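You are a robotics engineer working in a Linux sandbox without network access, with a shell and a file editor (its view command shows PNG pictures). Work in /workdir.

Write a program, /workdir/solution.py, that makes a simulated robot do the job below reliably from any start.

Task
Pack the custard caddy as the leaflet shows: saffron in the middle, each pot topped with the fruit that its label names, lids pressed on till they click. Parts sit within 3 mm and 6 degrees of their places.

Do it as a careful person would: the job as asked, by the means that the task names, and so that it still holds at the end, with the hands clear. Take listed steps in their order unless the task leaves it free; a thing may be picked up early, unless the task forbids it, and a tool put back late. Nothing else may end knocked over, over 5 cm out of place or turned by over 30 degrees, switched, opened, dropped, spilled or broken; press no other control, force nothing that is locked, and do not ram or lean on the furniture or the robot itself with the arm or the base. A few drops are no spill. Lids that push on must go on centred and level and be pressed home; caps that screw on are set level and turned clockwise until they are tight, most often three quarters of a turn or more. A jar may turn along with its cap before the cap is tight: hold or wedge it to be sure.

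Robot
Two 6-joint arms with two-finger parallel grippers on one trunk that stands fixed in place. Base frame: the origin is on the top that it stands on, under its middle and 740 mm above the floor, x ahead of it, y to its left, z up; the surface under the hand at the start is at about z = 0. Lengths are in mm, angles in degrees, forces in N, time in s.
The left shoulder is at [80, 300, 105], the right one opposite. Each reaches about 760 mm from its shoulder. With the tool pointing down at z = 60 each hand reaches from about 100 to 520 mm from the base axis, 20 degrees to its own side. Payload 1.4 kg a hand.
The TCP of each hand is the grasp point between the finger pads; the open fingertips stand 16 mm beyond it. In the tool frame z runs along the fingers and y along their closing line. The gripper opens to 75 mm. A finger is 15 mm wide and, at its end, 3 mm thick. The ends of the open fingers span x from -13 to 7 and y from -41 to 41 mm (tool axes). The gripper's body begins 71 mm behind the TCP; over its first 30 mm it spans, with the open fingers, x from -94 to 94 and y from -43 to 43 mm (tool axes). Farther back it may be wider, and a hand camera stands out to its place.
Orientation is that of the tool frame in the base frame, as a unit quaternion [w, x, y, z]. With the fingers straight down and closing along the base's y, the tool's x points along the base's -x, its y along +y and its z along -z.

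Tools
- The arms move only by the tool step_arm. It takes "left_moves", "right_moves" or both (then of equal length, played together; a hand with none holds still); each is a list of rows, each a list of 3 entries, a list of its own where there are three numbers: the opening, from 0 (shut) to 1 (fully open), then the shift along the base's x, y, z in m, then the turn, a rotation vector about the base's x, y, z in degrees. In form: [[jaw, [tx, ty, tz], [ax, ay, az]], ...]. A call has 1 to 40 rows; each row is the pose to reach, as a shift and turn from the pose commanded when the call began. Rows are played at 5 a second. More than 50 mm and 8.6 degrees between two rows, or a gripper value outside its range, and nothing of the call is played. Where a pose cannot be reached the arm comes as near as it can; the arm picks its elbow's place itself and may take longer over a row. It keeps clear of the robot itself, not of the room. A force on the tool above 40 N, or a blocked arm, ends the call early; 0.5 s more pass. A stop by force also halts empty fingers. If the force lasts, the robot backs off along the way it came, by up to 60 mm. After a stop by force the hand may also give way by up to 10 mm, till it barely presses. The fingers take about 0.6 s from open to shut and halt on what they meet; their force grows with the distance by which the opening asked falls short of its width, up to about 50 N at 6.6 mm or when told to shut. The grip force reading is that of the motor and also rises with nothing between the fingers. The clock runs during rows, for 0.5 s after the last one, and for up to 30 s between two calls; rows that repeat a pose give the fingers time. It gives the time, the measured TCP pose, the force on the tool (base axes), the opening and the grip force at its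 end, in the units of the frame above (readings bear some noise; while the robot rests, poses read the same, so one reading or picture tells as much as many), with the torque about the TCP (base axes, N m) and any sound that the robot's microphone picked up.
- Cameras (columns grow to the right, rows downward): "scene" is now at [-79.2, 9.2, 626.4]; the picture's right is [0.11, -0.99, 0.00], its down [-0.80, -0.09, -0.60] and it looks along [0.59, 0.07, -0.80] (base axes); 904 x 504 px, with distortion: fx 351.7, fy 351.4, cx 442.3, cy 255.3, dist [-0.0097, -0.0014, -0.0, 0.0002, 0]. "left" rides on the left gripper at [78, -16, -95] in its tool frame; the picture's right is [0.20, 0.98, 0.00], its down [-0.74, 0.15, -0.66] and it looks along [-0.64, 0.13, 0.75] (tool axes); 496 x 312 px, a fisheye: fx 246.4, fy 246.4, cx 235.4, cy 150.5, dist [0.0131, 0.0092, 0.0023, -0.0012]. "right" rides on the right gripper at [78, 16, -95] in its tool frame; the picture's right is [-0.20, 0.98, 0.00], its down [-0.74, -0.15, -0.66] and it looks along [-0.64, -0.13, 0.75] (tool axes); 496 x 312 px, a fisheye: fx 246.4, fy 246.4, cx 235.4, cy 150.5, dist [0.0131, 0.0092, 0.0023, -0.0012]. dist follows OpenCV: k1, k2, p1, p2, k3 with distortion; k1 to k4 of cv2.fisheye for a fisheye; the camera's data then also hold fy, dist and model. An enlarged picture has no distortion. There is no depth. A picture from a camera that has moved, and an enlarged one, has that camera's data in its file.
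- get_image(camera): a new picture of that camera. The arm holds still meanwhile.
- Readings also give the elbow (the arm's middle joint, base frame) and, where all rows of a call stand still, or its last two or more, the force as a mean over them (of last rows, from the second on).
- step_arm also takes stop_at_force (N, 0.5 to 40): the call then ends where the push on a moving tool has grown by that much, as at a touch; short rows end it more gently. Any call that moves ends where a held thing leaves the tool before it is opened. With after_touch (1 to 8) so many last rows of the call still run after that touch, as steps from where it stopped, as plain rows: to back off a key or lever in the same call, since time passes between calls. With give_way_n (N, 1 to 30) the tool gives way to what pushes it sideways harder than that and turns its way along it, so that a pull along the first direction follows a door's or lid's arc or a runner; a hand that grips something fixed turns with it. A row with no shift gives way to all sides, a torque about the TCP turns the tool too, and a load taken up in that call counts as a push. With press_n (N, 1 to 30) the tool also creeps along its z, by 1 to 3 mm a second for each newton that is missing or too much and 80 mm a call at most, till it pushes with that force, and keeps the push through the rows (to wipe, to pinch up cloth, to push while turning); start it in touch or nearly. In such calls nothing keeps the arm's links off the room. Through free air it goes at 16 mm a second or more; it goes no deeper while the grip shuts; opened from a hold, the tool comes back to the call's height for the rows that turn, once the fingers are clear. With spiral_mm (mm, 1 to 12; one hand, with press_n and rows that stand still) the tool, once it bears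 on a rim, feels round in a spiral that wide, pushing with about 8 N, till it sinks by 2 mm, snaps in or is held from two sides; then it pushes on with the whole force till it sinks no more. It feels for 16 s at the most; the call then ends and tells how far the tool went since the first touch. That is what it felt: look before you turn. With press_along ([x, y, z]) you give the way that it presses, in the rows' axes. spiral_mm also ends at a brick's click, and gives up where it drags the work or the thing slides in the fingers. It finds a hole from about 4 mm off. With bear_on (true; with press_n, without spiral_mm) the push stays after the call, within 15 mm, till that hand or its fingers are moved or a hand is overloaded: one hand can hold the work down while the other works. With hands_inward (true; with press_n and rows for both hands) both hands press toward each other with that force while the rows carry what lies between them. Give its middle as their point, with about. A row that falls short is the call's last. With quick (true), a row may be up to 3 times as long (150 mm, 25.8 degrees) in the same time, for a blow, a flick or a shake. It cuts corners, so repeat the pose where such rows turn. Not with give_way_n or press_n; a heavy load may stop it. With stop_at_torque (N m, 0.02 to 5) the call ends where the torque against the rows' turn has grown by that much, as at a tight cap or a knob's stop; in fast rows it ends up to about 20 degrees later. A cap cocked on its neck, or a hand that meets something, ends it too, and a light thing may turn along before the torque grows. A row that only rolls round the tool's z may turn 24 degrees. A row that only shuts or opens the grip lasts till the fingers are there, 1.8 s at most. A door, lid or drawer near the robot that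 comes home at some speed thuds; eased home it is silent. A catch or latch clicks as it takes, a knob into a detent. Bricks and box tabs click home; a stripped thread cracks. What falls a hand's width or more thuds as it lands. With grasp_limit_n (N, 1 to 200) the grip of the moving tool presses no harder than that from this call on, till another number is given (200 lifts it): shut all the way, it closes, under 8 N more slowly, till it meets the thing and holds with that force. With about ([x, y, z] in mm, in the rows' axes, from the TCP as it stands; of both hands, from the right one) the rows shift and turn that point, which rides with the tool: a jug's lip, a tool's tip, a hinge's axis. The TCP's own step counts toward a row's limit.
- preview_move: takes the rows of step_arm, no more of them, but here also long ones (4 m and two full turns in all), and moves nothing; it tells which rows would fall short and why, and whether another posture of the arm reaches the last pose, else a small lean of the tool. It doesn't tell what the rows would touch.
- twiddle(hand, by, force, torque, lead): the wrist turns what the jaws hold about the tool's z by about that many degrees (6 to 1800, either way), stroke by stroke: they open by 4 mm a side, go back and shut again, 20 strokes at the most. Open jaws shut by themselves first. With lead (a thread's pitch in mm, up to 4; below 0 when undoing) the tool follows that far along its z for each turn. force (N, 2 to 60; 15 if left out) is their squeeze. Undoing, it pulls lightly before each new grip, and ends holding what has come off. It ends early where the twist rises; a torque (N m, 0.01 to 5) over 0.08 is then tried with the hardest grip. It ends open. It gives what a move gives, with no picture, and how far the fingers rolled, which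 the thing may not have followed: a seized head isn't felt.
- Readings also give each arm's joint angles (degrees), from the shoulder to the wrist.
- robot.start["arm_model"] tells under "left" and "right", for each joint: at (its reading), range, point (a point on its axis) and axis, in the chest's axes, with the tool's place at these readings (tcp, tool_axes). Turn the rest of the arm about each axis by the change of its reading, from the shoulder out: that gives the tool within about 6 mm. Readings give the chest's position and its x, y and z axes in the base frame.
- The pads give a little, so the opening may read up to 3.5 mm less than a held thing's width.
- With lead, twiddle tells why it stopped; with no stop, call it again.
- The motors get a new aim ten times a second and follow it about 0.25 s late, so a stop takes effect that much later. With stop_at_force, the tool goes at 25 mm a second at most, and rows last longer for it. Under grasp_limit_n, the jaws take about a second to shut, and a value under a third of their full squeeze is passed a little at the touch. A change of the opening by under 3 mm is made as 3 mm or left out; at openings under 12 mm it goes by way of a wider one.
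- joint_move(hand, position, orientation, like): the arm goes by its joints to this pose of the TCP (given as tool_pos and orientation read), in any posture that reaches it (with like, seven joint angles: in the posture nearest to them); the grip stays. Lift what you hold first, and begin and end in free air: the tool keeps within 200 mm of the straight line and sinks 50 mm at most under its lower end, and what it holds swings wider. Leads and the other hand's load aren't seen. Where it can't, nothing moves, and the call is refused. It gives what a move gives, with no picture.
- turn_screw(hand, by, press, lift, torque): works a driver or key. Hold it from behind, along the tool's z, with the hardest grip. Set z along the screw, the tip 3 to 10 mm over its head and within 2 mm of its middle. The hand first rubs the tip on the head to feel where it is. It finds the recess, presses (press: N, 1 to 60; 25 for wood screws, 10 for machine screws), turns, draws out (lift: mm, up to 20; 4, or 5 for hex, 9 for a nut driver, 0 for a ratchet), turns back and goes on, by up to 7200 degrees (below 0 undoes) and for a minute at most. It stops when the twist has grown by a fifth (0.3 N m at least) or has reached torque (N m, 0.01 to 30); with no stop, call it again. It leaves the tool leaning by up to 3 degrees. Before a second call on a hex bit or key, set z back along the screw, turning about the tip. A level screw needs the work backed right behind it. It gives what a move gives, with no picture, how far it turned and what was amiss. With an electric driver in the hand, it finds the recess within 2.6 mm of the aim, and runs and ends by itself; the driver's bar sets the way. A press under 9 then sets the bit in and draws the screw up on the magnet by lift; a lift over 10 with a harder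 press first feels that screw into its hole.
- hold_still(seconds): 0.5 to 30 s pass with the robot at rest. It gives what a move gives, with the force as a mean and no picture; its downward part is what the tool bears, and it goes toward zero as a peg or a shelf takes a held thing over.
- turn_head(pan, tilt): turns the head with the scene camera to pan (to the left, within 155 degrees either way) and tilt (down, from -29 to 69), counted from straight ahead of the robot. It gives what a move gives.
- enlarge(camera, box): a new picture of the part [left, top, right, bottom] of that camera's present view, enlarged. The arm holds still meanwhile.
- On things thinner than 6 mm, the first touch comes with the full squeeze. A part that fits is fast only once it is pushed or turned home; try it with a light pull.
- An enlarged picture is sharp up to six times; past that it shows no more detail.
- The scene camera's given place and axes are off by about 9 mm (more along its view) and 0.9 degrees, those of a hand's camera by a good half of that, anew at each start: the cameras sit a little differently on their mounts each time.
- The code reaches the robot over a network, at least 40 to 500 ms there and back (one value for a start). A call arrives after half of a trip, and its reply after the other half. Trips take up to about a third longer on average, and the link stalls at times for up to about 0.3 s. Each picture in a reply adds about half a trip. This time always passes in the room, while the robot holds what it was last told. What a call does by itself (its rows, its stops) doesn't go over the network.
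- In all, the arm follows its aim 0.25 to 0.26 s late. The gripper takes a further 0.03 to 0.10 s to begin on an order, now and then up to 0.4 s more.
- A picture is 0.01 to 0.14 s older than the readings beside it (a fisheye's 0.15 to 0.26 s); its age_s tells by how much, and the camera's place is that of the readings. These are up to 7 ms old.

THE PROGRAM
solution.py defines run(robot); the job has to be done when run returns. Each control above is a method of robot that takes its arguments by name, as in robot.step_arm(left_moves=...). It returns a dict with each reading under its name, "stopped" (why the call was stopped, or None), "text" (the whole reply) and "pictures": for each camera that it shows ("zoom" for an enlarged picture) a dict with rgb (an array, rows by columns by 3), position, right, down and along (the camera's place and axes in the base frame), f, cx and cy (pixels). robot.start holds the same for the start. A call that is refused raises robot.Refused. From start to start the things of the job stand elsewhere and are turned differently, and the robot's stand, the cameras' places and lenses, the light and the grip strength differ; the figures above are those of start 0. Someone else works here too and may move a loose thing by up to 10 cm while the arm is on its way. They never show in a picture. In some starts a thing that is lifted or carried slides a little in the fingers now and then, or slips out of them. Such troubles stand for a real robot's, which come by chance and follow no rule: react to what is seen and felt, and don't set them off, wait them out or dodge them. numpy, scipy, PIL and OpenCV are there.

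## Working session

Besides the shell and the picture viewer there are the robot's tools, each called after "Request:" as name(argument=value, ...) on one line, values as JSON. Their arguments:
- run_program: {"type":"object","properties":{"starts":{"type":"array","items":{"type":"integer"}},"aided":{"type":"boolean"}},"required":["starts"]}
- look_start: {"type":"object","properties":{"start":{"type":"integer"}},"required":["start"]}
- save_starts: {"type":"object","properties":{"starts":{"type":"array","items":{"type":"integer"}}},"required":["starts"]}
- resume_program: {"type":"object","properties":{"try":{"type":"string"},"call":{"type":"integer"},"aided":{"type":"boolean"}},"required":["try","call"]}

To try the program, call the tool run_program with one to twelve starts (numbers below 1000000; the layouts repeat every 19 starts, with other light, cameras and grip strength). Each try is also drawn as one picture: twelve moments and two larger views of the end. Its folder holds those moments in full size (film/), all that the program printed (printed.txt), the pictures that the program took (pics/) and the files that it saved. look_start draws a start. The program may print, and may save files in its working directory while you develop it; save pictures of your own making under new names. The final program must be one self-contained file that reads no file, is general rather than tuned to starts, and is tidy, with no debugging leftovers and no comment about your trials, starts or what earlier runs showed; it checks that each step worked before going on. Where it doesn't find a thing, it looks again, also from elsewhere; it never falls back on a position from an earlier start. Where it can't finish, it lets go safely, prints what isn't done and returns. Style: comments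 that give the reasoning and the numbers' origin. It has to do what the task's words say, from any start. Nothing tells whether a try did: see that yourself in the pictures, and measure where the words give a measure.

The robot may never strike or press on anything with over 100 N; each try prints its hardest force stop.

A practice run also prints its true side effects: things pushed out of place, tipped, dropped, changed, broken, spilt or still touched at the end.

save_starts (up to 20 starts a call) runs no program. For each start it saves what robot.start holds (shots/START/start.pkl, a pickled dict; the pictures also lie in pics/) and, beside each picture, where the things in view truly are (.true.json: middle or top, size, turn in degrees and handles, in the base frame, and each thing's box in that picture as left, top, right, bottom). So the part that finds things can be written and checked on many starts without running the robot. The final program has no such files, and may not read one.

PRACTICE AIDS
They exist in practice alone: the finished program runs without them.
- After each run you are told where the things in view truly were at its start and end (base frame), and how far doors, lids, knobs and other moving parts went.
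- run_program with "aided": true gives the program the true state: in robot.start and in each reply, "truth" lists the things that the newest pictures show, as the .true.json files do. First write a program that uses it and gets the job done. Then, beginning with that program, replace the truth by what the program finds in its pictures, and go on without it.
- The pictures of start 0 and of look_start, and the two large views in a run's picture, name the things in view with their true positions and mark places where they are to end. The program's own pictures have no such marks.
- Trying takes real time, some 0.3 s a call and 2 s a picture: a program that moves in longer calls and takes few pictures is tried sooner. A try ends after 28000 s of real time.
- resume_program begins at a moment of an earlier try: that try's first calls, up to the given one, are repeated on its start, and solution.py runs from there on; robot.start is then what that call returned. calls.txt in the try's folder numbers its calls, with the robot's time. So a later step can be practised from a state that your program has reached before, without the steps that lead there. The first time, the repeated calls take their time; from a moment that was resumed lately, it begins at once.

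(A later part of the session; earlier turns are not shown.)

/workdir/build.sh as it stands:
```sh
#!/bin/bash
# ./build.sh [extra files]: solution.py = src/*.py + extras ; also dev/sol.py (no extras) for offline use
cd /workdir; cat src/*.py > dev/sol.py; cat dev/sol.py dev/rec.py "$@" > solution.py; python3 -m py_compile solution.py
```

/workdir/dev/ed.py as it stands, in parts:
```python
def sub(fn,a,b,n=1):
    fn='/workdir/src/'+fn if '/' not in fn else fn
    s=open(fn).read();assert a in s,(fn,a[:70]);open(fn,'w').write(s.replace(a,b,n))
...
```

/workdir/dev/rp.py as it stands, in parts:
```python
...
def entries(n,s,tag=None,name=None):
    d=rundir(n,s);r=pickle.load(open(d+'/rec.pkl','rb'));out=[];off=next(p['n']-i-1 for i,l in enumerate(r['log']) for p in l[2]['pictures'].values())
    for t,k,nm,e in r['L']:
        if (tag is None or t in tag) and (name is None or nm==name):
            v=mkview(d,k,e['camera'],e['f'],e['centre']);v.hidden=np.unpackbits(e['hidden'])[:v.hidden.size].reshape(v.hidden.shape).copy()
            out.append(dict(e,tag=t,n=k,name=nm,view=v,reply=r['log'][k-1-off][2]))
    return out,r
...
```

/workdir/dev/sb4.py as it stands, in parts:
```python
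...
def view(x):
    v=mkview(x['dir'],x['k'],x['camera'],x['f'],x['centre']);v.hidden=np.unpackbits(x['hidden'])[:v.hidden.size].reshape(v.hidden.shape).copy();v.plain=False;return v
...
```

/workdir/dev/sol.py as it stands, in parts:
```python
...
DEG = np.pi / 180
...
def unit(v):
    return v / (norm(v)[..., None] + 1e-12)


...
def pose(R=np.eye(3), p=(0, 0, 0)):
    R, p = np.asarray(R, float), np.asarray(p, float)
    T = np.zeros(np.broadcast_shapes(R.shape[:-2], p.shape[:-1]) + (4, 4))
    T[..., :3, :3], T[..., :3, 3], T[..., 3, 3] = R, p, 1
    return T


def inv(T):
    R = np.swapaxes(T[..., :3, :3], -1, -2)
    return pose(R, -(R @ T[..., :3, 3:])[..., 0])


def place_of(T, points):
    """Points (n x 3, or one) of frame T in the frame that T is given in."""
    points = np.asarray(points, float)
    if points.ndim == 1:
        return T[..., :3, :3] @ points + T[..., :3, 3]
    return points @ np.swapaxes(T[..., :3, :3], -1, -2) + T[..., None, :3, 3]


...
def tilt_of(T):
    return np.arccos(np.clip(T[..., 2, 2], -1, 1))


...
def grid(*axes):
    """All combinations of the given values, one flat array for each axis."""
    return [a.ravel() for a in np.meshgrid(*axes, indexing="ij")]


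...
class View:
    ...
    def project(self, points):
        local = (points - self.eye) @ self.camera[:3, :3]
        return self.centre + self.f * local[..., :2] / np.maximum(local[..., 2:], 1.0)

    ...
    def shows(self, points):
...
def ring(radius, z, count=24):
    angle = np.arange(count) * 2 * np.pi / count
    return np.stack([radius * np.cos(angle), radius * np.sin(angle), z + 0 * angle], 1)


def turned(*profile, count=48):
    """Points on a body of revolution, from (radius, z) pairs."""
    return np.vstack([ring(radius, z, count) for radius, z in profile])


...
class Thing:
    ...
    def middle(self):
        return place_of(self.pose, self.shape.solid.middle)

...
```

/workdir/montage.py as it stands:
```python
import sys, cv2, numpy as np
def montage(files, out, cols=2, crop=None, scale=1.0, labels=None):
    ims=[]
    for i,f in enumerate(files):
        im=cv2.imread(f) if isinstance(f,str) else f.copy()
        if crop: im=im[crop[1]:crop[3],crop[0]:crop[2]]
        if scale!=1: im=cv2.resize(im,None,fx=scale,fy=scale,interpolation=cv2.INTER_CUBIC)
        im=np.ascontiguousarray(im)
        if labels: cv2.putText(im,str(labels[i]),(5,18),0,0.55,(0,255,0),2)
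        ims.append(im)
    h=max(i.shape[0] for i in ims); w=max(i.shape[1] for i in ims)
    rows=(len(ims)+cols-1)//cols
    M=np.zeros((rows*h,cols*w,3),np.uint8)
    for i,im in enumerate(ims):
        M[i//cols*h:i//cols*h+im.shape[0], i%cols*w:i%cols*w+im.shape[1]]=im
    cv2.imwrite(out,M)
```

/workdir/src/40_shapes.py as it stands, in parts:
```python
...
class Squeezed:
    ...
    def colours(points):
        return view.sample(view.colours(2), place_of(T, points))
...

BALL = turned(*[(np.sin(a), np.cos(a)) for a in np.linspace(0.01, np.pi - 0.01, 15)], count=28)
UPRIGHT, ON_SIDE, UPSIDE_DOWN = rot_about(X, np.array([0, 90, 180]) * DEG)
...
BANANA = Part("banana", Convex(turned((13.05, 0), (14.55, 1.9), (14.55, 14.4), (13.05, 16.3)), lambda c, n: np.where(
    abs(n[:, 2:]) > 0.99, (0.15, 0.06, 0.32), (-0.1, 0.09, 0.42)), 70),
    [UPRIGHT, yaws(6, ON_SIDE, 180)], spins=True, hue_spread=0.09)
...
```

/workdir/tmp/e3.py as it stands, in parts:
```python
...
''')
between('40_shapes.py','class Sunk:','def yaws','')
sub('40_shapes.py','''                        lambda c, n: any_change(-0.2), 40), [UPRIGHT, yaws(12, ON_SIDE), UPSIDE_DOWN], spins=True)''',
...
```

```bash
cd /workdir && cat src/50_robot.py src/35_solids.py
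```

```text
# ---------------------------------------------------------------------------
# The robot's controls, in terms of true poses.
# ---------------------------------------------------------------------------

FULL_OPENING = 75.0
# Row lengths, a row lasting 0.2 s: well under the limits of 50 mm and 8.6 degrees.
FREE_PACE, CARRY_PACE, SLOW_PACE = (36.0, 7 * DEG), (20.0, 4 * DEG), (7.0, 2 * DEG)
# How far each joint trails its command when crept to and fro, less a fifth against overshoot.
FRICTION = np.array([0.12, 0.4, 0.4, 0.28, 0.2, 0.12]) * DEG
# How stiffly the motors hold their joints (N m a radian), from the give under a known push.
STIFFNESS = np.array([80, 80, 80, 15, 15, 15])
# Lids click at about this force (N).
CLICK_FORCE = 21
# Joint angles that draw an arm up and out of the scene camera's view of the table.
REST = {"left": np.array([20, -25, -10, 80, 0, 0]) * DEG,
        "right": np.array([-20, -25, -10, 80, 0, 0]) * DEG}


def camera_pose(picture):
    axes = np.stack([picture["right"], picture["down"], picture["along"]], 1)
    return pose(Rotation.from_matrix(axes).as_matrix(), picture["position"])


def tool_reading(reply, side):
    w, x, y, z = reply[side + "_orientation"]
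    return pose(Rotation.from_quat([x, y, z, w]).as_matrix(), reply[side + "_tool_pos"])


class Lens:
    """Takes enlarged pictures of given points with one of the cameras."""

    def __init__(self, robot, name):
        given = robot.start["pictures"][name]
        self.robot, self.name, self.fisheye = robot, name, given.get("model") == "fisheye"
        self.f, self.centre = given["f"], np.array([given["cx"], given["cy"]])
        self.size = np.array(np.shape(given["rgb"])[1::-1])

    def pixels(self, camera, points):
        """Where points lie in the plain picture; its slight distortion doesn't matter here."""
        local = place_of(inv(camera), points)
        if self.fisheye:
            angle = np.arctan2(norm(local[..., :2]), local[..., 2])
            return self.centre + self.f * angle[..., None] * unit(local[..., :2])
        return self.centre + self.f * local[..., :2] / np.maximum(local[..., 2:], 1.0)

    def sees(self, camera, points):
        pixels = self.pixels(camera, points)
        return np.all((pixels > 0) & (pixels < self.size), -1)

    def enlarge(self, low, high):
        low = np.clip(low, 0, self.size - 40)
        box = [float(v) for v in (*low, *np.clip(high, low + 40, self.size))]
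        return self.robot.enlarge(camera=self.name, box=box)["pictures"]["zoom"]

    def picture(self, camera, points):
        pixels = self.pixels(camera, points)
        return self.enlarge(pixels.min(0), pixels.max(0))


def straight(A, B):
    """Poses from A to B, close enough together to stand for the line."""
    step = step_between(A, B)
    count = 2 + int(max(norm(step[:3]) / 8, norm(step[3:]) / (2 * DEG)))
    return moved(A, np.linspace(0, 1, count)[:, None] * step)


class Arm:
    """One arm, its gripper and its camera.

    Every move is given as a change from the last reading. The command's lead over the reading
    is thereby carried along, and nothing has to be known about it after a stop.
    """

    def __init__(self, robot, side):
        self.robot, self.side, self.lens = robot, side, Lens(robot, side)
        mount = inv(tool_reading(robot.start, side)) @ camera_pose(robot.start["pictures"][side])
        self.model = ArmModel(side, mount)
        self.jaw, self.lead = FULL_OPENING, 0 * FRICTION
        self.calibrated, self.load, self.clicked = False, None, False
        self.note(robot.start)

    def note(self, reply):
        self.reply = reply
        self.q = self.read = self.model.joints_read(tool_reading(reply, self.side))
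        self.opening = reply[self.side + "_gripper_width"]
        self.lost_hold = "left the tool" in str(reply.get("stopped"))
        self.clicked |= any(word in str(reply.get("heard")) for word in ("snap", "click"))

    @property
    def tool(self):
        return self.model.tool_at(self.q)

    @property
    def camera(self):
        return self.tool @ self.model.mount

    @property
    def strained(self):
        """In free air the force reads under 6 N, which is the joints' friction."""
        return norm(self.reply[self.side + "_force"]) > 7.5

    def send(self, steps, jaws=None, **options):
        """Plays rows; true if they ran to their end."""
        rows = [[float(jaw / FULL_OPENING), (s[:3] / 1000).tolist(), (s[3:] / DEG).tolist()]
                for jaw, s in zip(jaws or [self.jaw] * len(steps), steps)]
        self.note(self.robot.step_arm(**{self.side + "_moves": rows}, **options))
        return not self.reply["stopped"] and "out of reach" not in self.reply["text"]

    def play(self, rows, **options):
        """Goes through rows of joint readings, each joint led by its friction's width."""
        leads = [self.lead]
        for change in np.diff(np.vstack([self.q, rows]), axis=0):
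            leads.append(np.clip(leads[-1] + 3 * change, -FRICTION, FRICTION))
        aims = self.model.reading_at(np.vstack([self.q, rows]) + leads)
        # Twenty rows turn the tool by less than half a turn, which a rotation vector can hold.
        # The last one is repeated, so that the arm is at rest for readings and pictures.
        for k in range(0, len(rows), 20):
            part = aims[k + 1:k + 21]
            if not self.send(step_between(aims[k], np.concatenate([part, part[-1:]])), **options):
                self.lead = 0 * FRICTION
                return False
        self.lead = np.clip(leads[-1] + rows[-1] - self.q, -FRICTION, FRICTION)
        return True

    def follow(self, joints, pace, **options):
        """Goes along a path of joint readings, starting and ending softly."""
        joints = np.vstack([self.q, joints])
        poses = self.model.reading_at(joints)
        steps = step_between(poses[:-1], poses[1:])
        length = np.cumsum(np.maximum(norm(steps[:, :3]) / pace[0], norm(steps[:, 3:]) / pace[1]))
        count = int(np.ceil(length[-1])) + 1
        speeds = np.r_[0.5, np.ones(max(count - 2, 0)), 0.5]
        at = np.cumsum(speeds) / speeds.sum() * length[-1]
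        return self.play(np.stack([np.interp(at, np.r_[0, length], q) for q in joints.T], 1), **options)

    def glide(self, tool, pace=SLOW_PACE, **options):
        """Moves the tool along a straight line."""
        return self.follow(self.model.joints_for(straight(self.tool, tool)[1:]), pace, **options)

    def miss(self, tool):
        """How far the tool is from a pose; height counts by half, a degree as a millimetre."""
        step = step_between(self.tool, tool)
        return max(norm(step[:3] * (1, 1, 0.5)), norm(step[3:]) / DEG)

    def settle(self, tool, within):
        """Corrects until the reading agrees, each move erring anew by about 1 mm; false if blocked.

        Corrections that take no effect add up. Friction swallows some of them; when a force
        builds up as well, something is in the way, and they are taken back.
        """
        swallowed = np.zeros(6)
        for _ in range(9):
            if self.miss(tool) < within:
                break
            if not self.glide(tool):
                return False
            swallowed += step_between(self.tool, tool)
            if norm(swallowed[:3]) > 6 and self.strained:
                self.send(-swallowed * [[0.5], [1], [1]])
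                return False
        return True

    def press(self, forces):
        """Bears straight down with each force in turn, until a click has been heard.

        The wrist is softer than the shoulder, so a command straight into the work would push
        askew. Instead each joint is led by just the angle that its share of the load takes up.
        """
        start, force = self.q, 0.0
        give = -step_between(forward(start), forward(start + 1e-4 * np.eye(6)))[:, 2] / 1e-4 / 1000 / STIFFNESS

        def ramp(first, last, rows):
            aims = self.model.reading_at(start + np.r_[np.linspace(first, last, rows), last, last][:, None] * give)
            return self.send(step_between(aims[0], aims[1:]))

        for more in forces:
            # After a stop the robot has let up by itself.
            if not ramp(force, more, 2 + int(more - force) // 3):
                return
            force = more
            if self.clicked and force >= CLICK_FORCE:
                break
        ramp(force, 0, 8)

    def rise(self, height):
        """Goes straight up, or as nearly so as the joints allow."""
        joints = self.model.joints_for(straight(self.tool, shifted(self.tool, height * UP))[1:])
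        low, high = np.minimum(JOINT_LOW - 2 * DEG, self.q), np.maximum(JOINT_HIGH + 2 * DEG, self.q)
        return self.follow(np.clip(joints, low, high), SLOW_PACE)

    def set_jaw(self, opening, **options):
        """The command first gives up its lead, or the arm would creep after it by a millimetre or three."""
        back = step_between(*self.model.reading_at(np.array([self.q + self.lead, self.q])))
        before, self.jaw, self.lead = self.jaw, float(np.clip(opening, 0, FULL_OPENING)), 0 * FRICTION
        self.send([back] * 4, [before] + [self.jaw] * 3, **options)

    def open_to(self, opening):
        """Sets the empty fingers, with no limit on their force: under one they would stop up to 1.7 mm out."""
        if opening != self.jaw:
            self.set_jaw(opening, grasp_limit_n=200)

    def look(self, points):
        """A View of these points with the fingers marked as hidden."""
        picture = self.lens.picture(self.camera, points)
        # The camera's place is a second reading of the arm, about as noisy as the first.
        self.q = (self.read + self.model.joints_read(camera_pose(picture) @ inv(self.model.given_mount))) / 2
        view = View(picture, self.camera)
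        for solid in Fingers(self.opening).solids:
            view.hide(place_of(self.tool, solid), 1.0)
        return view


# ---------------------------------------------------------------------------
# Solids, for keeping clear of things and for knowing what hides what.
# ---------------------------------------------------------------------------

def ring(radius, z, count=24):
    angle = np.arange(count) * 2 * np.pi / count
    return np.stack([radius * np.cos(angle), radius * np.sin(angle), z + 0 * angle], 1)


def turned(*profile, count=48):
    """Points on a body of revolution, from (radius, z) pairs."""
    return np.vstack([ring(radius, z, count) for radius, z in profile])


def block(low, high, spacing):
    """Points all over the surface of a box."""
    axes = [np.linspace(a, b, 1 + int(np.ceil((b - a) / spacing))) for a, b in zip(low, high)]
    points = np.stack(grid(*axes), 1)
    return points[np.any((points == low) | (points == high), 1)]


class Prism:
    """An upright box, or with `rounded` a cylinder, between two corners, less its `hollows`."""

    def __init__(self, low, high, rounded=False, hollows=()):
        low, high = np.array(low, float), np.array(high, float)
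        self.middle, self.half, self.hollows = (low + high) / 2, (high - low) / 2, hollows
        self.radius = self.half[:2].min() if rounded else 0.0
        self.core = self.half[:2] - self.radius
        corners = np.stack(grid([-1, 1], [-1, 1], [-1, 1]), 1) * np.r_[self.core, self.half[2]]
        self.cloud = np.unique((self.middle + corners[:, None] + ring(self.radius, 0, 16)).reshape(-1, 3), axis=0)

    def beside(self, points):
        """Signed distance from its outline as seen from above."""
        flat = abs(points[..., :2] - self.middle[:2]) - self.core
        return norm(np.maximum(flat, 0)) + np.minimum(flat.max(-1), 0) - self.radius

    def distance(self, points):
        """Signed distance from the surface, negative inside."""
        side, end = self.beside(points), abs(points[..., 2] - self.middle[2]) - self.half[2]
        distance = np.hypot(np.maximum(side, 0), np.maximum(end, 0)) + np.minimum(np.maximum(side, end), 0)
        for hollow in self.hollows:
            distance = np.maximum(distance, -hollow.distance(points))
        return distance

    def top(self, points):
        """The height at which it bears things at these places; within 2 mm of an edge they slip off."""
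        height = np.where(self.beside(points) < -2, self.middle[2] + self.half[2], -np.inf)
        for hollow in self.hollows:
            height = np.where(hollow.beside(points) < 2, hollow.middle[2] - hollow.half[2], height)
        return height


def bore(radius, floor, x=0, y=0):
    return Prism((x - radius, y - radius, floor), (x + radius, y + radius, 500), rounded=True)


# A finger's sections as measured in the hand's pictures: z, back x, front x, thickness.
FINGER = np.array([[16.5, -7, 6, 3], [3, -18, 6.5, 5], [-12, -31, 7, 7.5], [-35, -52, 8, 17], [-60, -70, 11, 28]])
# The gripper's body lies behind the fingers; the wrist's motors follow it up to 270 mm from the TCP.
BODY = np.vstack([block((-94, -45, -180), (12, 45, -71), 28), block((-84, -40, -270), (-4, 40, -215), 45)])
CAMERA_CASE = block((-15, -15, -28), (15, 15, 4), 16)


def finger_points(opening):
    points = []
    for z in (16.5, 13, 9.5, 6, 1, -5, -12, -23, -35, -48, -60):
        back, front, thickness = (np.interp(-z, -FINGER[:, 0], column) for column in FINGER[:, 1:].T)
        x, y, side = grid(np.linspace(back, front, 2 + int((front - back) / 12)), [0, thickness], [-1, 1])
        points.append(np.stack([x, side * (opening / 2 + y), z + 0 * x], 1))
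    return np.vstack(points)


def hand_points(opening, mount):
    return np.vstack([finger_points(opening), BODY, place_of(mount, CAMERA_CASE)])
```

```bash
cd /workdir && cat src/70_survey.py src/20_kinematics.py
```

```text
# ---------------------------------------------------------------------------
# Finding everything with the scene camera. Its enlarged pictures are redrawn as
# one view straight down from the same eye, in which the table has one scale.
# ---------------------------------------------------------------------------

# The stretch of table that the arms can reach, and a little more (far left and near right).
TABLE = np.array([[640.0, 700, 0], [90, -700, 0]])
MAP_SCALE = 1.5
LOOKING_DOWN = np.stack([-Y, -X, -UP], 1)


def top_view(views):
    eye = views[0].eye
    cx, cy = MAP_SCALE * (TABLE[0] - eye)[1::-1]
    size = tuple(int(v) for v in MAP_SCALE * (TABLE[0] - TABLE[1])[1::-1])
    top = View({"rgb": np.zeros((size[1], size[0], 3), np.uint8), "f": MAP_SCALE * eye[2], "cx": cx, "cy": cy},
               pose(LOOKING_DOWN, eye))
    top.hidden[:] = 1
    for view in views:
        warp = top.projection @ np.linalg.inv(view.projection)
        cv2.warpPerspective(view.rgb, warp, size, top.rgb, borderMode=cv2.BORDER_TRANSPARENT)
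        cv2.warpPerspective(view.hidden, warp, size, top.hidden, borderMode=cv2.BORDER_TRANSPARENT)
    return top


def disc(radius):
    return cv2.getStructuringElement(cv2.MORPH_ELLIPSE, (2 * int(radius) + 1,) * 2)


def coloured(view):
    """Deep shadows can be as yellow as 0.2; the apple's flesh in full light has only 0.17."""
    light, red, yellow = cv2.split(view.against_table)
    mask = (red > 0.17) | (yellow > np.clip(0.15 - 0.25 * light, 0.11, 0.25))
    return (mask & (view.hidden == 0)).astype(np.uint8)


def custard_map(view):
    light, red, yellow = cv2.split(view.against_table)
    return 0.6 * ((yellow > 0.35) & (red < 0.5)).astype(np.float32)


def lid_map(view):
    """The lids are bluer than what lies around them, by about 0.1."""
    blue = -view.against_table[..., 1:].sum(2)
    around = np.clip(128 + 400 * blue, 0, 255).astype(np.uint8)
    around[cv2.dilate(coloured(view) | view.hidden, disc(4)) > 0] = 128
    return np.clip((blue - (cv2.medianBlur(around, 181) - np.float32(128)) / 400) / 0.06, -0.3, 1)


def caddy_guesses(view, gaps):
    """The four ways in which the caddy could fill the largest patch of colour with its gaps closed."""
    mask = cv2.medianBlur(cv2.morphologyEx(coloured(view), cv2.MORPH_CLOSE, disc(gaps * MAP_SCALE / 2)), 41)
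    depth = cv2.distanceTransform(np.pad(mask, 1), cv2.DIST_L2, 5)[1:-1, 1:-1]
    # The patch's core is free of the smaller things that touch it in the picture.
    count, labels = cv2.connectedComponents((depth >= 0.55 * depth.max()).astype(np.uint8))
    pixels = np.argwhere(labels == labels.flat[np.argmax(depth)])[:, ::-1]
    centre, _, angle = cv2.minAreaRect(view.point_at_height(pixels, 0.7 * CADDY_TOP)[:, :2].astype(np.float32))
    return standing(*centre, 0, (angle + np.arange(4) * 90) * DEG)


def straight_edges(view, z, yaw_range):
    """For each yaw: a frame, and maps of the edges along its y and along its x at height z.

    A map's cell [i, j] lies at (2 i, 2 j) mm in the frame.
    """
    grey = view.colours(1.5)[..., 0].copy()
    plain = 1 - cv2.dilate(coloured(view) | view.hidden, disc(5)).astype(np.float32)
    cells = np.stack(np.meshgrid(np.arange(0.0, 700, 2), np.arange(0.0, 1400, 2), 0.0, indexing="ij"), -1)[:, :, 0]
    for yaw in yaw_range:
        frame = standing(*TABLE.mean(0)[:2], z, yaw) @ pose(p=(-350, -700, 0))
        at = view.project(place_of(frame, cells)).astype(np.float32)
        level = cv2.remap(grey, at, None, cv2.INTER_LINEAR, borderMode=cv2.BORDER_REPLICATE)
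        free = cv2.remap(plain, at, None, cv2.INTER_LINEAR)
        # Sharp lines count, soft shadows and grain don't: bends of the brightness, averaged along them.
        yield frame, *(free * np.tanh(abs(cv2.blur(cv2.Sobel(level, -1, *order, ksize=1), run)) / 0.04)
                       for order, run in (((0, 2), (7, 1)), ((2, 0), (1, 7))))


def find_leaflet(view, caddy):
    """The card's foot is the longest straight line behind the caddy."""
    best = (0.0, None)
    for frame, lines, _ in straight_edges(view, 0, np.arange(-14, 14.1, 0.7) * DEG):
        lines = cv2.blur(lines, (int(Leaflet.solid.half[1]), 1), borderType=cv2.BORDER_CONSTANT)
        lines[:int(place_of(inv(frame), caddy[:3, 3])[0] + 110) // 2] = 0
        i, j = np.unravel_index(np.argmax(lines), lines.shape)
        if lines[i, j] > best[0]:
            best = lines[i, j], frame @ pose(rot_about(Y, Leaflet.lean), (2 * i, 2 * j, 0))
    return [Thing(Leaflet, best[1])] if best[0] > 0.4 else []


def find_boards(view):
    """The boards are as white as the table; their four sides are sought together."""
    long, short = (int(h) for h in Board.solid.half[:2])
    found = []
    for frame, along_y, along_x in straight_edges(view, 7, np.arange(-16, 16.1, 1) * DEG):
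        along_y, along_x = cv2.dilate(along_y, np.ones((3, 1))), cv2.dilate(along_x, np.ones((1, 3)))
        along_y, along_x = cv2.blur(along_y, (long, 1)), cv2.blur(along_x, (1, short))
        total = sum(np.roll(along_y, k * short // 2, 0) + np.roll(along_x, k * long // 2, 1) for k in (-1, 1)) / 4
        for _ in range(2):
            i, j = np.unravel_index(np.argmax(total), total.shape)
            found.append((total[i, j], frame @ standing(2 * i, 2 * j, -7, 90 * DEG)))
            total[:, max(j - long, 0):j + long] = 0
    boards = []
    for score, T in sorted(found, key=lambda f: -f[0]):
        if score > 0.3 and len(boards) < 2 and all(norm(b.middle - T[:3, 3]) > 240 for b in boards):
            boards.append(Thing(Board, T))
    return boards


def resting(part, R, spot):
    """Poses with these attitudes that have the part's middle over a spot and its lowest point on it."""
    lowest = (R[..., 2, :] @ part.hull.cloud.T).min(-1)
    return pose(R, spot - R @ part.solid.middle * [1, 1, 0] - lowest[..., None] * UP)


def lift_needed(part, T, supports):
    """How far a part must rise to lie on the table and the given upright things, not in or over them."""
    points = place_of(T, part.hull.cloud)
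    floor = np.zeros(points.shape[:-1])
    for thing in supports:
        floor = np.maximum(floor, thing.pose[2, 3] + thing.shape.solid.top(thing.own(points)))
    return (floor - points[..., 2]).max(-1)


def laid_down(part, T, eye, supports):
    """The pose slid along the line of sight until the part rests on something."""
    sight = eye - place_of(T, part.solid.middle)
    for _ in range(3):
        T = shifted(T, sight / sight[2] * lift_needed(part, T, supports))
    return T


def resting_guesses(part, view, point, supports, rests):
    """Poses that put a part on the line of sight to a point; at a board's edge it may lean."""
    middle, leans = view.point_at_height(view.project(point), part.solid.middle[2] + 5), [np.eye(3)]
    for thing in [] if part.rolls else supports:
        local = thing.own(middle) - thing.shape.solid.middle
        beyond = abs(local[:2]) - thing.shape.solid.half[:2]
        # The edge bears the part somewhere between its middle and its rim.
        slant = np.arcsin(min(2 * thing.shape.solid.half[2] / (1.6 * part.solid.half[0]), 0.6))
        for k in np.flatnonzero((beyond > -12) & (beyond.max() < 2 * part.solid.half[0])):
            leans.append(rot(slant * np.sign(local[k]) * np.cross(UP, thing.pose[:3, k])))
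    return np.array([laid_down(part, pose(lean @ R, middle - lean @ R @ part.solid.middle), view.eye, supports)
                     for lean in leans for R in rests])


def overlap(view, part, T, patch):
    """Intersection over union of a part's silhouette and a patch (a convex polygon of pixels)."""
    outline = cv2.convexHull(view.project(place_of(T, part.hull.cloud)).astype(np.float32))
    common = cv2.intersectConvexConvex(outline, patch)[0]
    return common / (cv2.contourArea(outline) + cv2.contourArea(patch) - common)


def likeness(view, part, T):
    """How well the hues of the faces that show agree with the picture, from 0 to 1."""
    hull, faces = part.hull, part.hull.fair_sample
    sight = unit(place_of(inv(T), view.eye)[..., None, :] - hull.centres[faces])
    facing = np.maximum(np.sum(sight * hull.planes[faces, :3], -1), 0)
    points = place_of(T, 0.85 * hull.centres[faces] + 0.15 * part.solid.middle)
    seen = view.sample(view.against_table, points)[..., 1:]
    if part is LID:
        # The clear dome makes the caddy pale and the table a little blue.
        agreement = np.where(view.sample(view.screened, points), np.exp(-0.5 * (norm(seen) / 0.2) ** 2),
                             np.clip(0.5 - seen.sum(-1) / 0.1, 0, 1))
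    else:
        # The light makes a hue paler or deeper, that of the shiny tin most of all.
        hue, gloss = hull.colours[faces, 1:], 2.0 if part is TIN else 1.4
        depth = np.clip(np.sum(seen * unit(hue), -1), norm(hue) / gloss, norm(hue) * gloss)
        agreement = np.exp(-0.5 * (norm(seen - depth[..., None] * unit(hue)) / part.hue_spread) ** 2)
    weights = facing * view.shows(points)
    return np.sum(weights * agreement, -1) / np.maximum(weights.sum(-1), 0.5 * facing.sum(-1))


def find_large(part, count, view, evidence, supports):
    """Pots or lids: fitted at the peaks of a map, each hiding what it explains from the next.

    They are sought upright first, and only if some are missing in any attitude.
    """
    found, small = [], dict(dsize=None, fx=1 / 3, fy=1 / 3, interpolation=cv2.INTER_AREA)
    for rests, spots in ((part.rests[:1], 6), (part.rests[1:], 2)):
        left = evidence.copy()
        for _ in range(count + 6):
            smooth = cv2.GaussianBlur(cv2.resize(left * (view.hidden == 0), **small), (0, 0), 5 * MAP_SCALE)
            if len(found) == count or smooth.max() < 0.4:
                break
            peak = 3 * np.array(np.unravel_index(np.argmax(smooth), smooth.shape)[::-1]) + 1
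            cv2.circle(left, peak.tolist(), int(18 * MAP_SCALE), 0, -1)
            guesses = resting_guesses(part, view, view.point_at_height(peak, 0), supports, rests)
            best = fit(part, shifted(guesses[:, None], ring(7, 0, spots)), view,
                       lambda T: part.lying_leeway(T, 5, 7))
            if best.score > 0.47 and best.shown > 0.5:
                found.append(Thing(part, laid_down(part, best.pose, view.eye, supports)))
                view.hide(found[-1].outline, 1.5)
    return found


def find_small(parts, view, supports):
    """Each patch of colour is tried as each part; the best matches are handed out first."""
    mask = cv2.morphologyEx(coloured(view), cv2.MORPH_OPEN, disc(4 * MAP_SCALE))
    patches = [cv2.convexHull(c).astype(np.float32)
               for c in cv2.findContours(mask, cv2.RETR_EXTERNAL, cv2.CHAIN_APPROX_SIMPLE)[0]]
    matches = []
    for k, patch in enumerate(patches):
        moments = cv2.moments(patch)
        point = view.point_at_height(np.array([moments["m10"], moments["m01"]]) / moments["m00"], 0)
        for part in parts:
            def worth(T):
                return overlap(view, part, T, patch) * likeness(view, part, T)
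            guesses = sorted(resting_guesses(part, view, point, supports, part.rests), key=worth)[-5:]
            if worth(guesses[-1]) > 0.1:
                fits = [fit(part, T, view, part.lying_leeway(T, 3, 10)) for T in guesses]
                matches += [(f.score * worth(f.pose), k, part, f.pose) for f in fits]
    found, used = [], set()
    for value, k, part, T in sorted(matches, key=lambda m: -m[0]):
        if value > 0.1 and not {k, part} & used:
            used |= {k, part}
            found.append(Thing(part, laid_down(part, T, view.eye, supports)))
    return found


def merit(view, part, found):
    return found.score * np.sqrt(found.shown) * likeness(view, part, found.pose)


def hunt(part, view, place, radius, supports, count):
    """Fits of a part that may have fallen any way round near a place, the best first.

    The caddy is as colourful as the parts, so nothing there stands out. Instead random poses are
    lowered onto the supports, and the tenth of them whose hues agree best is fitted.
    """
    rng = np.random.default_rng(0)
    spread, lean, share = rng.random((3, 10 * count))
    outward, leaning = rot_about(UP, 360 * DEG * rng.random((2, 10 * count))) @ X
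    # Half of the poses lean, by up to 45 degrees, and about a quarter start from the first rest.
    rests = part.rests[np.maximum((share * 1.25 - 0.25) * len(part.rests), 0).astype(int)]
    attitudes = rot_about(leaning, np.maximum(90 * lean - 45, 0) * DEG * (not part.rolls)) @ rests
    guesses = resting(part, attitudes, place + radius * np.sqrt(spread)[:, None] * outward)
    guesses = shifted(guesses, lift_needed(part, guesses, supports)[:, None] * UP)
    guesses = guesses[np.argsort(-likeness(view, part, guesses))[:count]]
    fits = [fit(part, T, view, part.leeway(T, 5, 10)) for T in guesses]
    return sorted(fits, key=lambda found: -merit(view, part, found))


class Head:
    """The scene camera. The head is turned once and stays so, and so its calibration holds.

    The caddy stands flat on the table and shows its pose to a fraction of a millimetre. The
    frame used from then on is the one in which it first stood where this camera saw it.
    """

    def __init__(self, robot):
        robot.turn_head(pan=0, tilt=56)
        self.lens = Lens(robot, "scene")
        self.camera = camera_pose(robot.get_image(camera="scene")["pictures"]["scene"])
        self.calibrated = False

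    def tiles(self):
        """Eight enlargements that cover the table at about 2 pixels a millimetre."""
        pixels = self.lens.pixels(self.camera, block(TABLE[1] + 60 * Y, TABLE[0] - 60 * Y + 40 * UP, 2000))
        low, high = np.maximum(pixels.min(0), 0), np.minimum(pixels.max(0), self.lens.size)
        step = (high - low) / (4, 2)
        return [self.lens.enlarge(low + step * k - 2, low + step * k + step + 2)
                for k in np.stack(grid(range(4), range(2)), 1)]

    def overview(self, tiles):
        return top_view([View(tile, self.camera) for tile in tiles])

    def find_caddy(self, tiles, shape, earlier):
        """It is sought where it last stood, then by its colour, then so across the grey of lids."""
        view = self.overview(tiles)
        for guesses in earlier + [caddy_guesses(view, gaps) for gaps in (0, 60)]:
            found = fit(shape, guesses, view, freedom((6, 6, 4), (0.5, 0.5, 3)), tries=2)
            if found.score > 0.4:
                break
        else:
            raise Trouble("the caddy isn't in view")
        close = View(self.lens.picture(self.camera, place_of(found.pose, 1.1 * shape.solid.cloud)), self.camera)
        seen = fit(shape, found.pose, close, freedom(3, 0.7)).pose
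        x, y, _ = close.point_at_height(close.project(seen[:3, 3]), 0)
        T = standing(x, y, 0, yaw_of(seen))
        if not self.calibrated:
            self.camera, self.calibrated = T @ inv(seen) @ self.camera, True
        return T

# ---------------------------------------------------------------------------
# Kinematics. The numbers are robot.start["arm_model"] turned to the posture
# with the upper arm upright and the forearm and tool level, counted from the
# foot of the first axis. The dummy third joint is left out.
# ---------------------------------------------------------------------------

FOOT = {"left": np.array([60.0, 300, 0]), "right": np.array([60.0, -300, 0])}
JOINT_AT = np.array([[0, 0, 64], [20, 0, 105], [20, 0, 369], [265, 0, 429],
                     [339.1, 0, 429], [339.1, 0, 429]])
JOINT_AXIS = np.array([UP, Y, Y, Y, UP, X])
TOOL_AT_ZERO = pose([[0, 0, 1], [0, 1, 0], [-1, 0, 0]], [505.4, 0, 385])
WRIST_IN_TOOL = place_of(inv(TOOL_AT_ZERO), JOINT_AT[5])
UPPER_ARM, FOREARM, WRIST_LINK = 264.0, np.hypot(245, 60), 74.1
ELBOW_STRAIGHT = -np.arctan2(245, 60)
# The joints' ranges, less a few degrees for corrections; the elbow stays 14 degrees from straight.
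JOINT_LOW = np.array([-140, -80, -62, -84, -80, -112]) * DEG
JOINT_HIGH = np.array([140, 110, 78, 84, 80, 112]) * DEG
# Rough link weights (N) and centres; they only shape the sag, whose size is calibrated.
LINK_WEIGHT = [0, 14.4, 9.6, 4.6, 3.9, 5.9]
LINK_CENTRE = np.array([[0, 0, 80], [20, 0, 237], [142, 0, 399], [302, 0, 429],
                        [339, 0, 429], [405, 0, 429]])


def link_poses(q):
    """How each of the six links has moved from the zero posture."""
    T, links = np.eye(4), []
    for k in range(6):
        R = rot_about(JOINT_AXIS[k], q[..., k])
        T = T @ pose(R, JOINT_AT[k] - R @ JOINT_AT[k])
        links.append(T)
    return links


def forward(q):
    return link_poses(q)[5] @ TOOL_AT_ZERO


def inverse(T):
    """Joint angles (elbow up) for tool poses. Too far away gives a straight elbow."""
    wrist = place_of(T, WRIST_IN_TOOL)
    yaw = np.arctan2(wrist[..., 1], wrist[..., 0])
    R = rot_about(UP, -yaw) @ T[..., :3, :3] @ TOOL_AT_ZERO[:3, :3].T
    pitch = np.arctan2(-R[..., 2, 0], R[..., 0, 0])
    pitch = np.where(pitch < -np.pi / 2, pitch + 2 * np.pi, pitch)
    out = norm(wrist[..., :2]) - WRIST_LINK * np.cos(pitch) - JOINT_AT[1, 0]
    up = wrist[..., 2] + WRIST_LINK * np.sin(pitch) - JOINT_AT[1, 2]
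    bend = np.arccos(np.clip((out ** 2 + up ** 2 - UPPER_ARM ** 2 - FOREARM ** 2)
                             / (2 * UPPER_ARM * FOREARM), -1, 1))
    shoulder = np.arctan2(out, up) - np.arctan2(FOREARM * np.sin(bend),
                                                UPPER_ARM + FOREARM * np.cos(bend))
    elbow = bend + ELBOW_STRAIGHT
    return np.stack([yaw, shoulder, elbow, pitch - shoulder - elbow,
                     np.arcsin(np.clip(R[..., 1, 0], -1, 1)),
                     np.arctan2(-R[..., 1, 2], R[..., 1, 1])], -1)


def gravity_torques(q):
    """The torque (N m) of the arm's own weight about each joint."""
    links = link_poses(q)
    moment, weight, torques = 0.0, 0.0, []
    for k in range(5, -1, -1):
        moment = moment + LINK_WEIGHT[k] * place_of(links[k], LINK_CENTRE[k])
        weight += LINK_WEIGHT[k]
        lever = moment - weight * place_of(links[k], JOINT_AT[k])
        torques.append(np.sum(np.cross(lever, -UP) * (links[k][..., :3, :3] @ JOINT_AXIS[k]), -1))
    return np.stack(torques[::-1], -1) / 1000


class ArmModel:
    """Turns the motors' readings into the true tool pose, and back.

    The errors are a misplaced camera (6 numbers), the joints' zeros (6), their sag under
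    load (6) and a misplaced foot (6). Before any picture each is taken to lie within SPREAD
    of USUAL: the sizes that the robot's description gives, and a sag of some tenths of a
    degree per N m in the small wrist motors.
    """

    USUAL = np.r_[np.zeros(12), np.array([0, 0.03, 0.05, 0.3, 0.3, 0]) * DEG, np.zeros(6)]
    SPREAD = np.r_[[6.0] * 3, [0.5 * DEG] * 3, np.array([1.5, 0.7, 0.8, 2.5, 1.5, 1.8]) * DEG,
                   np.array([0.01, 0.03, 0.06, 0.15, 0.15, 0.01]) * DEG,
                   [12.0, 12.0, 4.0], np.array([0.6, 0.8, 1.2]) * DEG]

    def __init__(self, side, given_mount, errors=USUAL):
        self.side, self.given_mount, self.errors = side, given_mount, errors
        self.mount = moved(given_mount, errors[:6])
        self.given_foot = pose(p=FOOT[side])
        self.foot = moved(self.given_foot, errors[18:])

    def bend(self, q):
        return self.errors[6:12] + self.errors[12:18] * gravity_torques(q)

    def joints_read(self, reading):
        return inverse(inv(self.given_foot) @ reading)

    def reading_at(self, q):
        return self.given_foot @ forward(q)

    def tool_at(self, q):
        return self.foot @ forward(q + self.bend(q))

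    def joints_for(self, tool):
        """The readings of the joints that put the tool truly at this pose."""
        q = inverse(inv(self.foot) @ tool)
        return q - self.bend(q - self.errors[6:12])

    def slack(self, tool):
        """How far the joints stay from their limits there; negative if out of reach."""
        q = self.joints_for(tool)
        room = np.minimum(q - JOINT_LOW, JOINT_HIGH - q).min(-1)
        bent = inverse(inv(self.foot) @ tool)[..., 2] > ELBOW_STRAIGHT + 10 * DEG
        return np.where(bent, room, -1.0)

    def calibrated(self, sightings, fingers):
        """The model that best explains (joint readings, true camera pose) pairs.

        `fingers` is the Fit of the tool in the camera's picture, if there is one. A pose is
        trusted to 0.5 mm and 0.15 degrees: the rounding of the readings and the joints' play.
        """
        q = np.array([s[0] for s in sightings])
        seen = np.array([s[1] for s in sightings])
        noise = np.r_[[0.5] * 3, [0.15 * DEG] * 3]

        def trial(z):
            return ArmModel(self.side, self.given_mount, self.USUAL + z * self.SPREAD)

        def misfit(z):
            model = trial(z)
            parts = [z, (step_between(seen, model.tool_at(q) @ model.mount) / noise).ravel()]
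            if fingers is not None:
                parts.append(fingers.weight @ step_between(fingers.pose, inv(model.mount)))
            return np.concatenate(parts)

        start = (self.errors - self.USUAL) / self.SPREAD
        return trial(least_squares(misfit, start, loss="soft_l1", f_scale=2.0).x)
```

```bash
cd /workdir/dev && cat ed.py && cat > /tmp/e1.py <<'EOF'
from ed import *
sub('40_shapes.py','''BALL = turned(''','''def turned_over(T):
    """The other pose in which the banana slice fills the same space."""
    return T @ pose(UPSIDE_DOWN, 2 * BANANA.solid.middle)


def seeds_on_top(view, T):
    """The banana slice's pose with its seeds toward its own z; unchanged if no face is in full view.

    Six seeds lie 3.4 mm from the middle of one face, and the other face is plain. The ring is
    sought at every turn and up to 2.5 mm off. Where it is, five of its dots are darker than their
    gaps by 0.09 or more; on the plain face the grain makes up to 0.03 of that.
    """
    facing = T if place_of(inv(T), view.eye)[2] > BANANA.solid.middle[2] else turned_over(T)
    face = facing @ pose(p=2 * BANANA.solid.middle)
    if unit(place_of(inv(face), view.eye))[2] < 0.3 or not view.shows(place_of(face, ring(6, 0))).all():
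        return T
    # The face is redrawn square on, at two pixels a millimetre.
    x, y = np.mgrid[-28:29, -28:29] / 2
    pixels = view.project(place_of(face, np.dstack([x, y, 0 * x]))).astype(np.float32)
    light = cv2.remap(view.colours(0.5)[..., 0], pixels, None, cv2.INTER_LINEAR)
    dark = cv2.GaussianBlur(light, (0, 0), 2.6) - cv2.GaussianBlur(light, (0, 0), 1.0)
    centres = np.stack(grid(range(23, 34), range(23, 34)), 1)[:, None, None]
    rings = ring(6.8, 0, 60)[:, :2].reshape(6, 10, 2)
    dots = dark[tuple(np.moveaxis(np.rint(centres + rings).astype(int), -1, 0))]
    gaps = np.roll(dots.reshape(-1, 60), 5, 1).reshape(dots.shape)
    return facing if np.sort(dots - gaps, 1)[:, 1].max() > 0.05 else turned_over(facing)


BALL = turned(''')
EOF
python /tmp/e1.py 2>&1 || (cp /tmp/e1.py ./_e.py && python _e.py); cd .. && ./build.sh && grep -n "seeds_on_top" src/*.py
```

```text
def sub(fn,a,b,n=1):
    fn='/workdir/src/'+fn if '/' not in fn else fn
    s=open(fn).read();assert a in s,(fn,a[:70]);open(fn,'w').write(s.replace(a,b,n))
def between(fn,a,b,new):
    """replace from the start of a up to (not including) b"""
    fn='/workdir/src/'+fn if '/' not in fn else fn
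    s=open(fn).read();i=s.index(a);j=s.index(b,i+1) if b else len(s);open(fn,'w').write(s[:i]+new+s[j:])
Traceback (most recent call last):
  File "/tmp/e1.py", line 1, in <module>
    from ed import *
ModuleNotFoundError: No module named 'ed'
src/40_shapes.py:237:def seeds_on_top(view, T):
```

```bash
cd /workdir/dev && rm -f _e.py && cat > seed5.py <<'EOF'
from rp import *
import glob,collections
C=collections.Counter()
for n in (30,32,39,61,37):
  for d in sorted(glob.glob('/workdir/runs/%03d_start*'%n),key=lambda d:int(d.split('start')[1])):
    s=int(d.split('start')[1])
    try: E,r=entries(n,s,('inspect',),'banana')
    except Exception as x: continue
    for e in E:
        th=[x for x in e['reply'].get('truth',[]) if x['name']=='banana slice']
        if not th or e['score']<0.3: continue
        T=e['pose'];v=e['view'];t=th[0]['tilt']
        a,b=seeds_on_top(v,T),seeds_on_top(v,turned_over(T))
        decided=abs(a[:3,2]@b[:3,2]-1)<1e-6
        if 60<t<120: k=('edge',decided);C[k]+=1;print(n,s,e['n'],'edge',decided,'%.2f'%e['score'],a[:3,2].round(2) if decided else '');continue
        if 45<tilt_of(T)/DEG<135: C['wrongfit']+=1;continue
        right=(tilt_of(a)/DEG>90)==(t>90)
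        C[('up' if t<90 else 'down',decided,bool(right) if decided else None)]+=1
        if decided and not right: print('WRONG',n,s,e['n'],t,e['score'])
print(C)
EOF
python seed5.py
```

```text
30 4 232 edge True 0.68 [-0.07 -1.   -0.  ]
30 4 234 edge False 0.63 
30 4 254 edge True 0.76 [ 0.01 -1.   -0.01]
30 4 256 edge True 0.50 [ 0.   -1.   -0.01]
30 4 268 edge True 0.43 [ 0.02  1.   -0.01]
30 4 269 edge True 0.40 [ 0.03  1.   -0.01]
30 14 247 edge True 0.83 [-0.06 -1.   -0.02]
30 14 250 edge True 0.81 [-0.05 -1.   -0.01]
30 14 252 edge True 0.86 [-0.05 -1.   -0.01]
30 14 259 edge True 0.80 [-0.05 -1.   -0.02]
32 213 251 edge False 0.74 
32 213 254 edge True 0.82 [-0.09 -1.   -0.01]
32 213 256 edge True 0.61 [-0.09 -1.   -0.02]
32 213 260 edge True 0.42 [0.08 1.   0.02]
32 213 261 edge True 0.44 [0.08 1.   0.02]
32 215 276 edge False 0.87 
32 215 278 edge False 0.97 
32 215 283 edge False 0.96 
32 223 248 edge True 0.82 [-0.08 -1.   -0.02]
32 223 251 edge True 0.42 [-0.07 -1.   -0.01]
32 223 253 edge True 0.39 [-0.08 -1.   -0.01]
32 223 254 edge True 0.40 [-0.08 -1.    0.01]
32 223 257 edge True 0.45 [-0.07 -1.   -0.02]
32 223 258 edge True 0.47 [-0.08 -1.   -0.04]
32 223 260 edge True 0.46 [-0.06 -1.   -0.02]
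WRONG 32 223 316 0 0.49488061581002407
WRONG 32 223 319 0 0.4833914677111954
32 223 361 edge True 0.49 [ 0.94 -0.34 -0.07]
32 223 364 edge True 0.43 [ 0.91 -0.41 -0.06]
32 223 367 edge False 0.52 
32 223 371 edge True 0.43 [ 0.94 -0.33 -0.06]
32 223 372 edge True 0.35 [ 0.89 -0.45 -0.06]
32 223 389 edge False 0.49 
32 223 392 edge False 0.51 
32 223 396 edge True 0.49 [ 0.94 -0.34  0.02]
32 223 399 edge True 0.50 [ 0.97 -0.25  0.02]
32 223 402 edge True 0.50 [ 0.97 -0.23  0.01]
39 242 278 edge True 0.80 [-0.07 -1.   -0.02]
39 242 281 edge True 0.43 [-0.06 -1.   -0.  ]
39 242 283 edge True 0.72 [-0.06 -1.    0.  ]
39 242 285 edge False 0.73 
39 242 293 edge True 0.59 [-0.07 -1.    0.  ]
WRONG 39 245 322 0 0.5369346241444988
WRONG 39 245 325 0 0.5319044695558018
WRONG 39 245 327 0 0.5427187708581074
WRONG 39 245 388 0 0.5757542384202023
WRONG 39 245 391 0 0.45033105607416185
WRONG 39 245 394 0 0.3375050104855696
61 251 223 edge False 0.73 
61 251 226 edge True 0.39 [ 0.7  -0.62 -0.35]
61 251 228 edge False 0.72 
61 251 230 edge True 0.41 [-0.09 -1.    0.  ]
61 251 270 edge True 0.78 [-0.07 -1.   -0.01]
61 251 272 edge True 0.62 [-0.08 -1.   -0.02]
61 251 278 edge True 0.65 [-0.08 -1.   -0.02]
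61 251 280 edge True 0.69 [0.08 1.   0.02]
61 253 265 edge False 0.93 
61 253 267 edge False 0.96 
61 253 270 edge False 0.94 
37 228 644 edge False 0.87 
37 228 703 edge False 0.74 
37 232 278 edge False 0.71 
37 232 280 edge False 0.68 
37 232 284 edge False 0.97 
37 234 785 edge False 0.88 
37 234 787 edge False 0.97 
37 234 791 edge False 0.93 
Counter({('up', np.True_, True): 209, ('edge', np.True_): 37, ('down', np.True_, True): 32, ('edge', np.False_): 22, 'wrongfit': 22, ('up', np.True_, False): 8, ('up', np.False_, None): 1})
```

```bash
cd /workdir && awk '$1>=215 && $1<=310' runs/061_start251/trace.txt | cut -c1-210; cat dev/mont.py | head -30
```

```text
215 placed apple sc 0.84 sh 1.00 d [-0.6  0.4 -0. ] [0.8 0.5 0.5] tilt 1 (0.84 0.89) TRUE tilt 0 z [55.0, 77.0] local [-49.8  49.   66. ] yaw -1 seen [-50.4  49.4  65.9] yaw 0
218 caddy caddy sc 0.72 sh 0.56 d [ 0.7 -0.7  0.1] [ 0.   0.  -0.1] tilt 0
219 placed apple sc 0.84 sh 1.00 d [-0.8  0.5 -0. ] [-0.   1.2 -0.9] tilt 1 (0.84 0.84) TRUE tilt 0 z [55.0, 77.0] local [-49.8  49.   66. ] yaw -1 seen [-50.5  49.3  65.9] yaw -1
219 plan banana banana cost 17.9 left final (True, True, 0) lean 45 at [465.  85.  15.]
223 inspect banana sc 0.73 sh 1.00 d [-0.8 -1.4  0.3] [-7.6 -4.1 -4.2] tilt 90
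226 inspect banana sc 0.39 sh 1.00 d [ 0.1 -0.9 -0.7] [  11.8   32.2 -126.1] tilt 111
228 inspect banana sc 0.72 sh 1.00 d [0.1 1.9 0.9] [  0.3 -26.6 125.6] tilt 91
230 inspect banana sc 0.41 sh 1.00 d [ 1.8  0.2 -0.7] [ 0.4 -0.   0.2] tilt 90
231 inspect banana sc 0.24 sh 1.00 d [2.1 1.6 0.5] [13.2  2.9 17.6] tilt 77
231 TROUBLE the banana isn't where it was
242 survey cad[360,-49,14] str[187,-212,15] gra[479,-408,21] ban[464,86,15] lem[365,140,20] lid[327,-470,21] lid[422,-303,31] lid[314,-353,31] lid[375,-208,31]
248 pinpoint banana [464.  86.  15.] t82 -> t88 value 0.73 TRUE off [-3.  1.  2.] t90
251 caddy caddy sc 0.75 sh 0.53 d [-0.1  1.3 -0.2] [0.1 0.  0.1] tilt 0
252 placed apple sc 0.88 sh 1.00 d [-0.8  0.5 -0. ] [ 0.3  1.2 -0.8] tilt 1 (0.88 0.87) TRUE tilt 0 z [55.0, 77.0] local [-49.8  49.   66. ] yaw -1 seen [-50.5  49.2  65.9] yaw -1
254 caddy caddy sc 0.82 sh 0.42 d [ 1.2 -2.   0.3] [-0.1 -0.3 -0.2] tilt 0
255 placed pot sc 0.72 sh 0.90 d [-0.4 -0.1 -0.4] [-0.  -0.3 -0. ] tilt 0 (0.72 0.72) TRUE tilt 0 z [11.0, 64.0] local [51.4 49.3 38. ] yaw -43 seen [50.1 49.8 37.3] yaw -0
258 caddy caddy sc 0.65 sh 0.45 d [-3.7  0.3 -0.8] [0.1 0.5 0.1] tilt 0
259 placed pot sc 0.65 sh 1.00 d [0.8 0.7 0.8] [-0.4  0.3  0. ] tilt 1 (0.65 0.68) TRUE tilt 0 z [11.0, 64.0] local [-50.6 -49.2  38. ] yaw 8 seen [-50.7 -49.3  38.5] yaw 0
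262 caddy caddy sc 0.85 sh 0.44 d [1.1 0.8 0.2] [-0.  -0.2  0.1] tilt 0
263 placed pot sc 0.69 sh 0.97 d [-0.6  0.3  0. ] [ 0.2  0.3 -0. ] tilt 0 (0.69 0.70) TRUE tilt 0 z [11.0, 64.0] local [ 50.6 -50.9  38. ] yaw 170 seen [ 49.8 -50.6  37.7] yaw -0
265 caddy caddy sc 0.76 sh 0.48 d [0.  0.2 0.5] [-0.1  0.1  0. ] tilt 0
266 placed tin sc 0.78 sh 1.00 d [-0.1  0.5  0. ] [-0.5  0.1 -0. ] tilt 1 (0.78 0.81) TRUE tilt 0 z [11.0, 50.0] local [-0.1 -0.5 31. ] yaw 12 seen [-0.5 -0.2 30.4] yaw -0
266 plan banana banana cost 34.3 right final (False, True, 0) lean 60 at [463.  84.  16.]
270 inspect banana sc 0.78 sh 1.00 d [ 1.1  1.8 -0.5] [  0.2 -22.8   1.8] tilt 91
272 inspect banana sc 0.62 sh 0.90 d [ 1.5 -0.6 -1. ] [ 0.6 -0.  -0.3] tilt 91
278 inspect banana sc 0.65 sh 0.66 d [-1.3  0.6  1. ] [-0.2  0.  -0.2] tilt 91
280 inspect banana sc 0.69 sh 0.67 d [-0.2  0.4 -0.3] [-0.  -0.   0.2] tilt 91
280 before grip [-0.1 -0.9  1.9] [-0.3 -0.1 -0.2] F [-0.4, 0.2, -0.5] w 48.7   
281 gripped w 27.8 f 0.7
283 in hand banana sc 0.86 sh 0.74 d [-0.1 -0.1 -0.1] [-2.5  0.2 -1. ] tilt 89 (0.86 0.86)
289 plan banana banana cost 7.6 right final (True, True, 0) lean 7 at [ 285. -225.   18.]
292 inspect banana sc 0.80 sh 1.00 d [ 2.  -2.2  0.3] [-0.2 -0.2  0. ] tilt 0
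294 inspect banana sc 0.87 sh 1.00 d [ 0.  -0.9 -0.2] [ 0.2  0.1 -0. ] tilt 0
297 inspect banana sc 0.82 sh 1.00 d [-0.1  0.7  0.6] [-0.4  0.4 -0. ] tilt 1
297 before grip [ 0.7 -1.5 -1.6] [ 0.3 -0.2 -0.1] F [-0.3, 0.3, 1.1] w 48.2   
298 gripped w 27.4 f 1.1
300 in hand banana sc 0.80 sh 0.66 d [ 0.1  0.3 -0.3] [ 0.2 -0.1 -0. ] tilt 0 (0.80 0.81)
303 in hand banana sc 0.81 sh 0.64 d [-0.3  0.  -0.3] [-0.1 -0.  -0. ] tilt 0 (0.81 0.81)
304 caddy caddy sc 0.79 sh 0.43 d [ 1.2  0.7 -0.4] [ 0.2 -0.2  0.1] tilt 0
306 in hand banana sc 0.80 sh 0.64 d [-0.4  0.  -0.3] [-0.2 -0.2 -0. ] tilt 0 (0.80 0.81)
307 caddy caddy sc 0.79 sh 0.44 d [ 0.6 -0.9  0.1] [ 0.1 -0.1 -0.1] tilt 0
309 caddy caddy sc 0.78 sh 0.41 d [ 0.7 -0.7  0.3] [ 0.  -0.1 -0.1] tilt 0
import sys,glob;sys.path.insert(0,'/workdir');import cv2,numpy as np
from montage import montage
d=sorted(glob.glob(f'/workdir/runs/{int(sys.argv[1]):03d}_start{sys.argv[2]}'))[0];lo,hi=int(sys.argv[3]),int(sys.argv[4]);pat=sys.argv[5] if len(sys.argv)>5 else '';sz=int(sys.argv[6]) if len(sys.argv)>6 else 300
import re
fs=[f for f in sorted(glob.glob(d+'/dbg_*.jpg')) if lo<=int(f.split('dbg_')[1][:4])<=hi and re.search(pat,f.split('dbg_')[1])]
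ims=[cv2.putText(cv2.resize(cv2.imread(f),(sz,sz),interpolation=cv2.INTER_AREA),f.split('dbg_')[1][:-4],(3,14),0,.5,(255,255,0),1) for f in fs]
montage(ims,'/workdir/tmp/m0.png',min(len(ims),1800//sz));print(len(ims))
```

```bash
cd /workdir/dev && python mont.py 61 251 220 281 'inspect|pin' 360
```

```text
10
```

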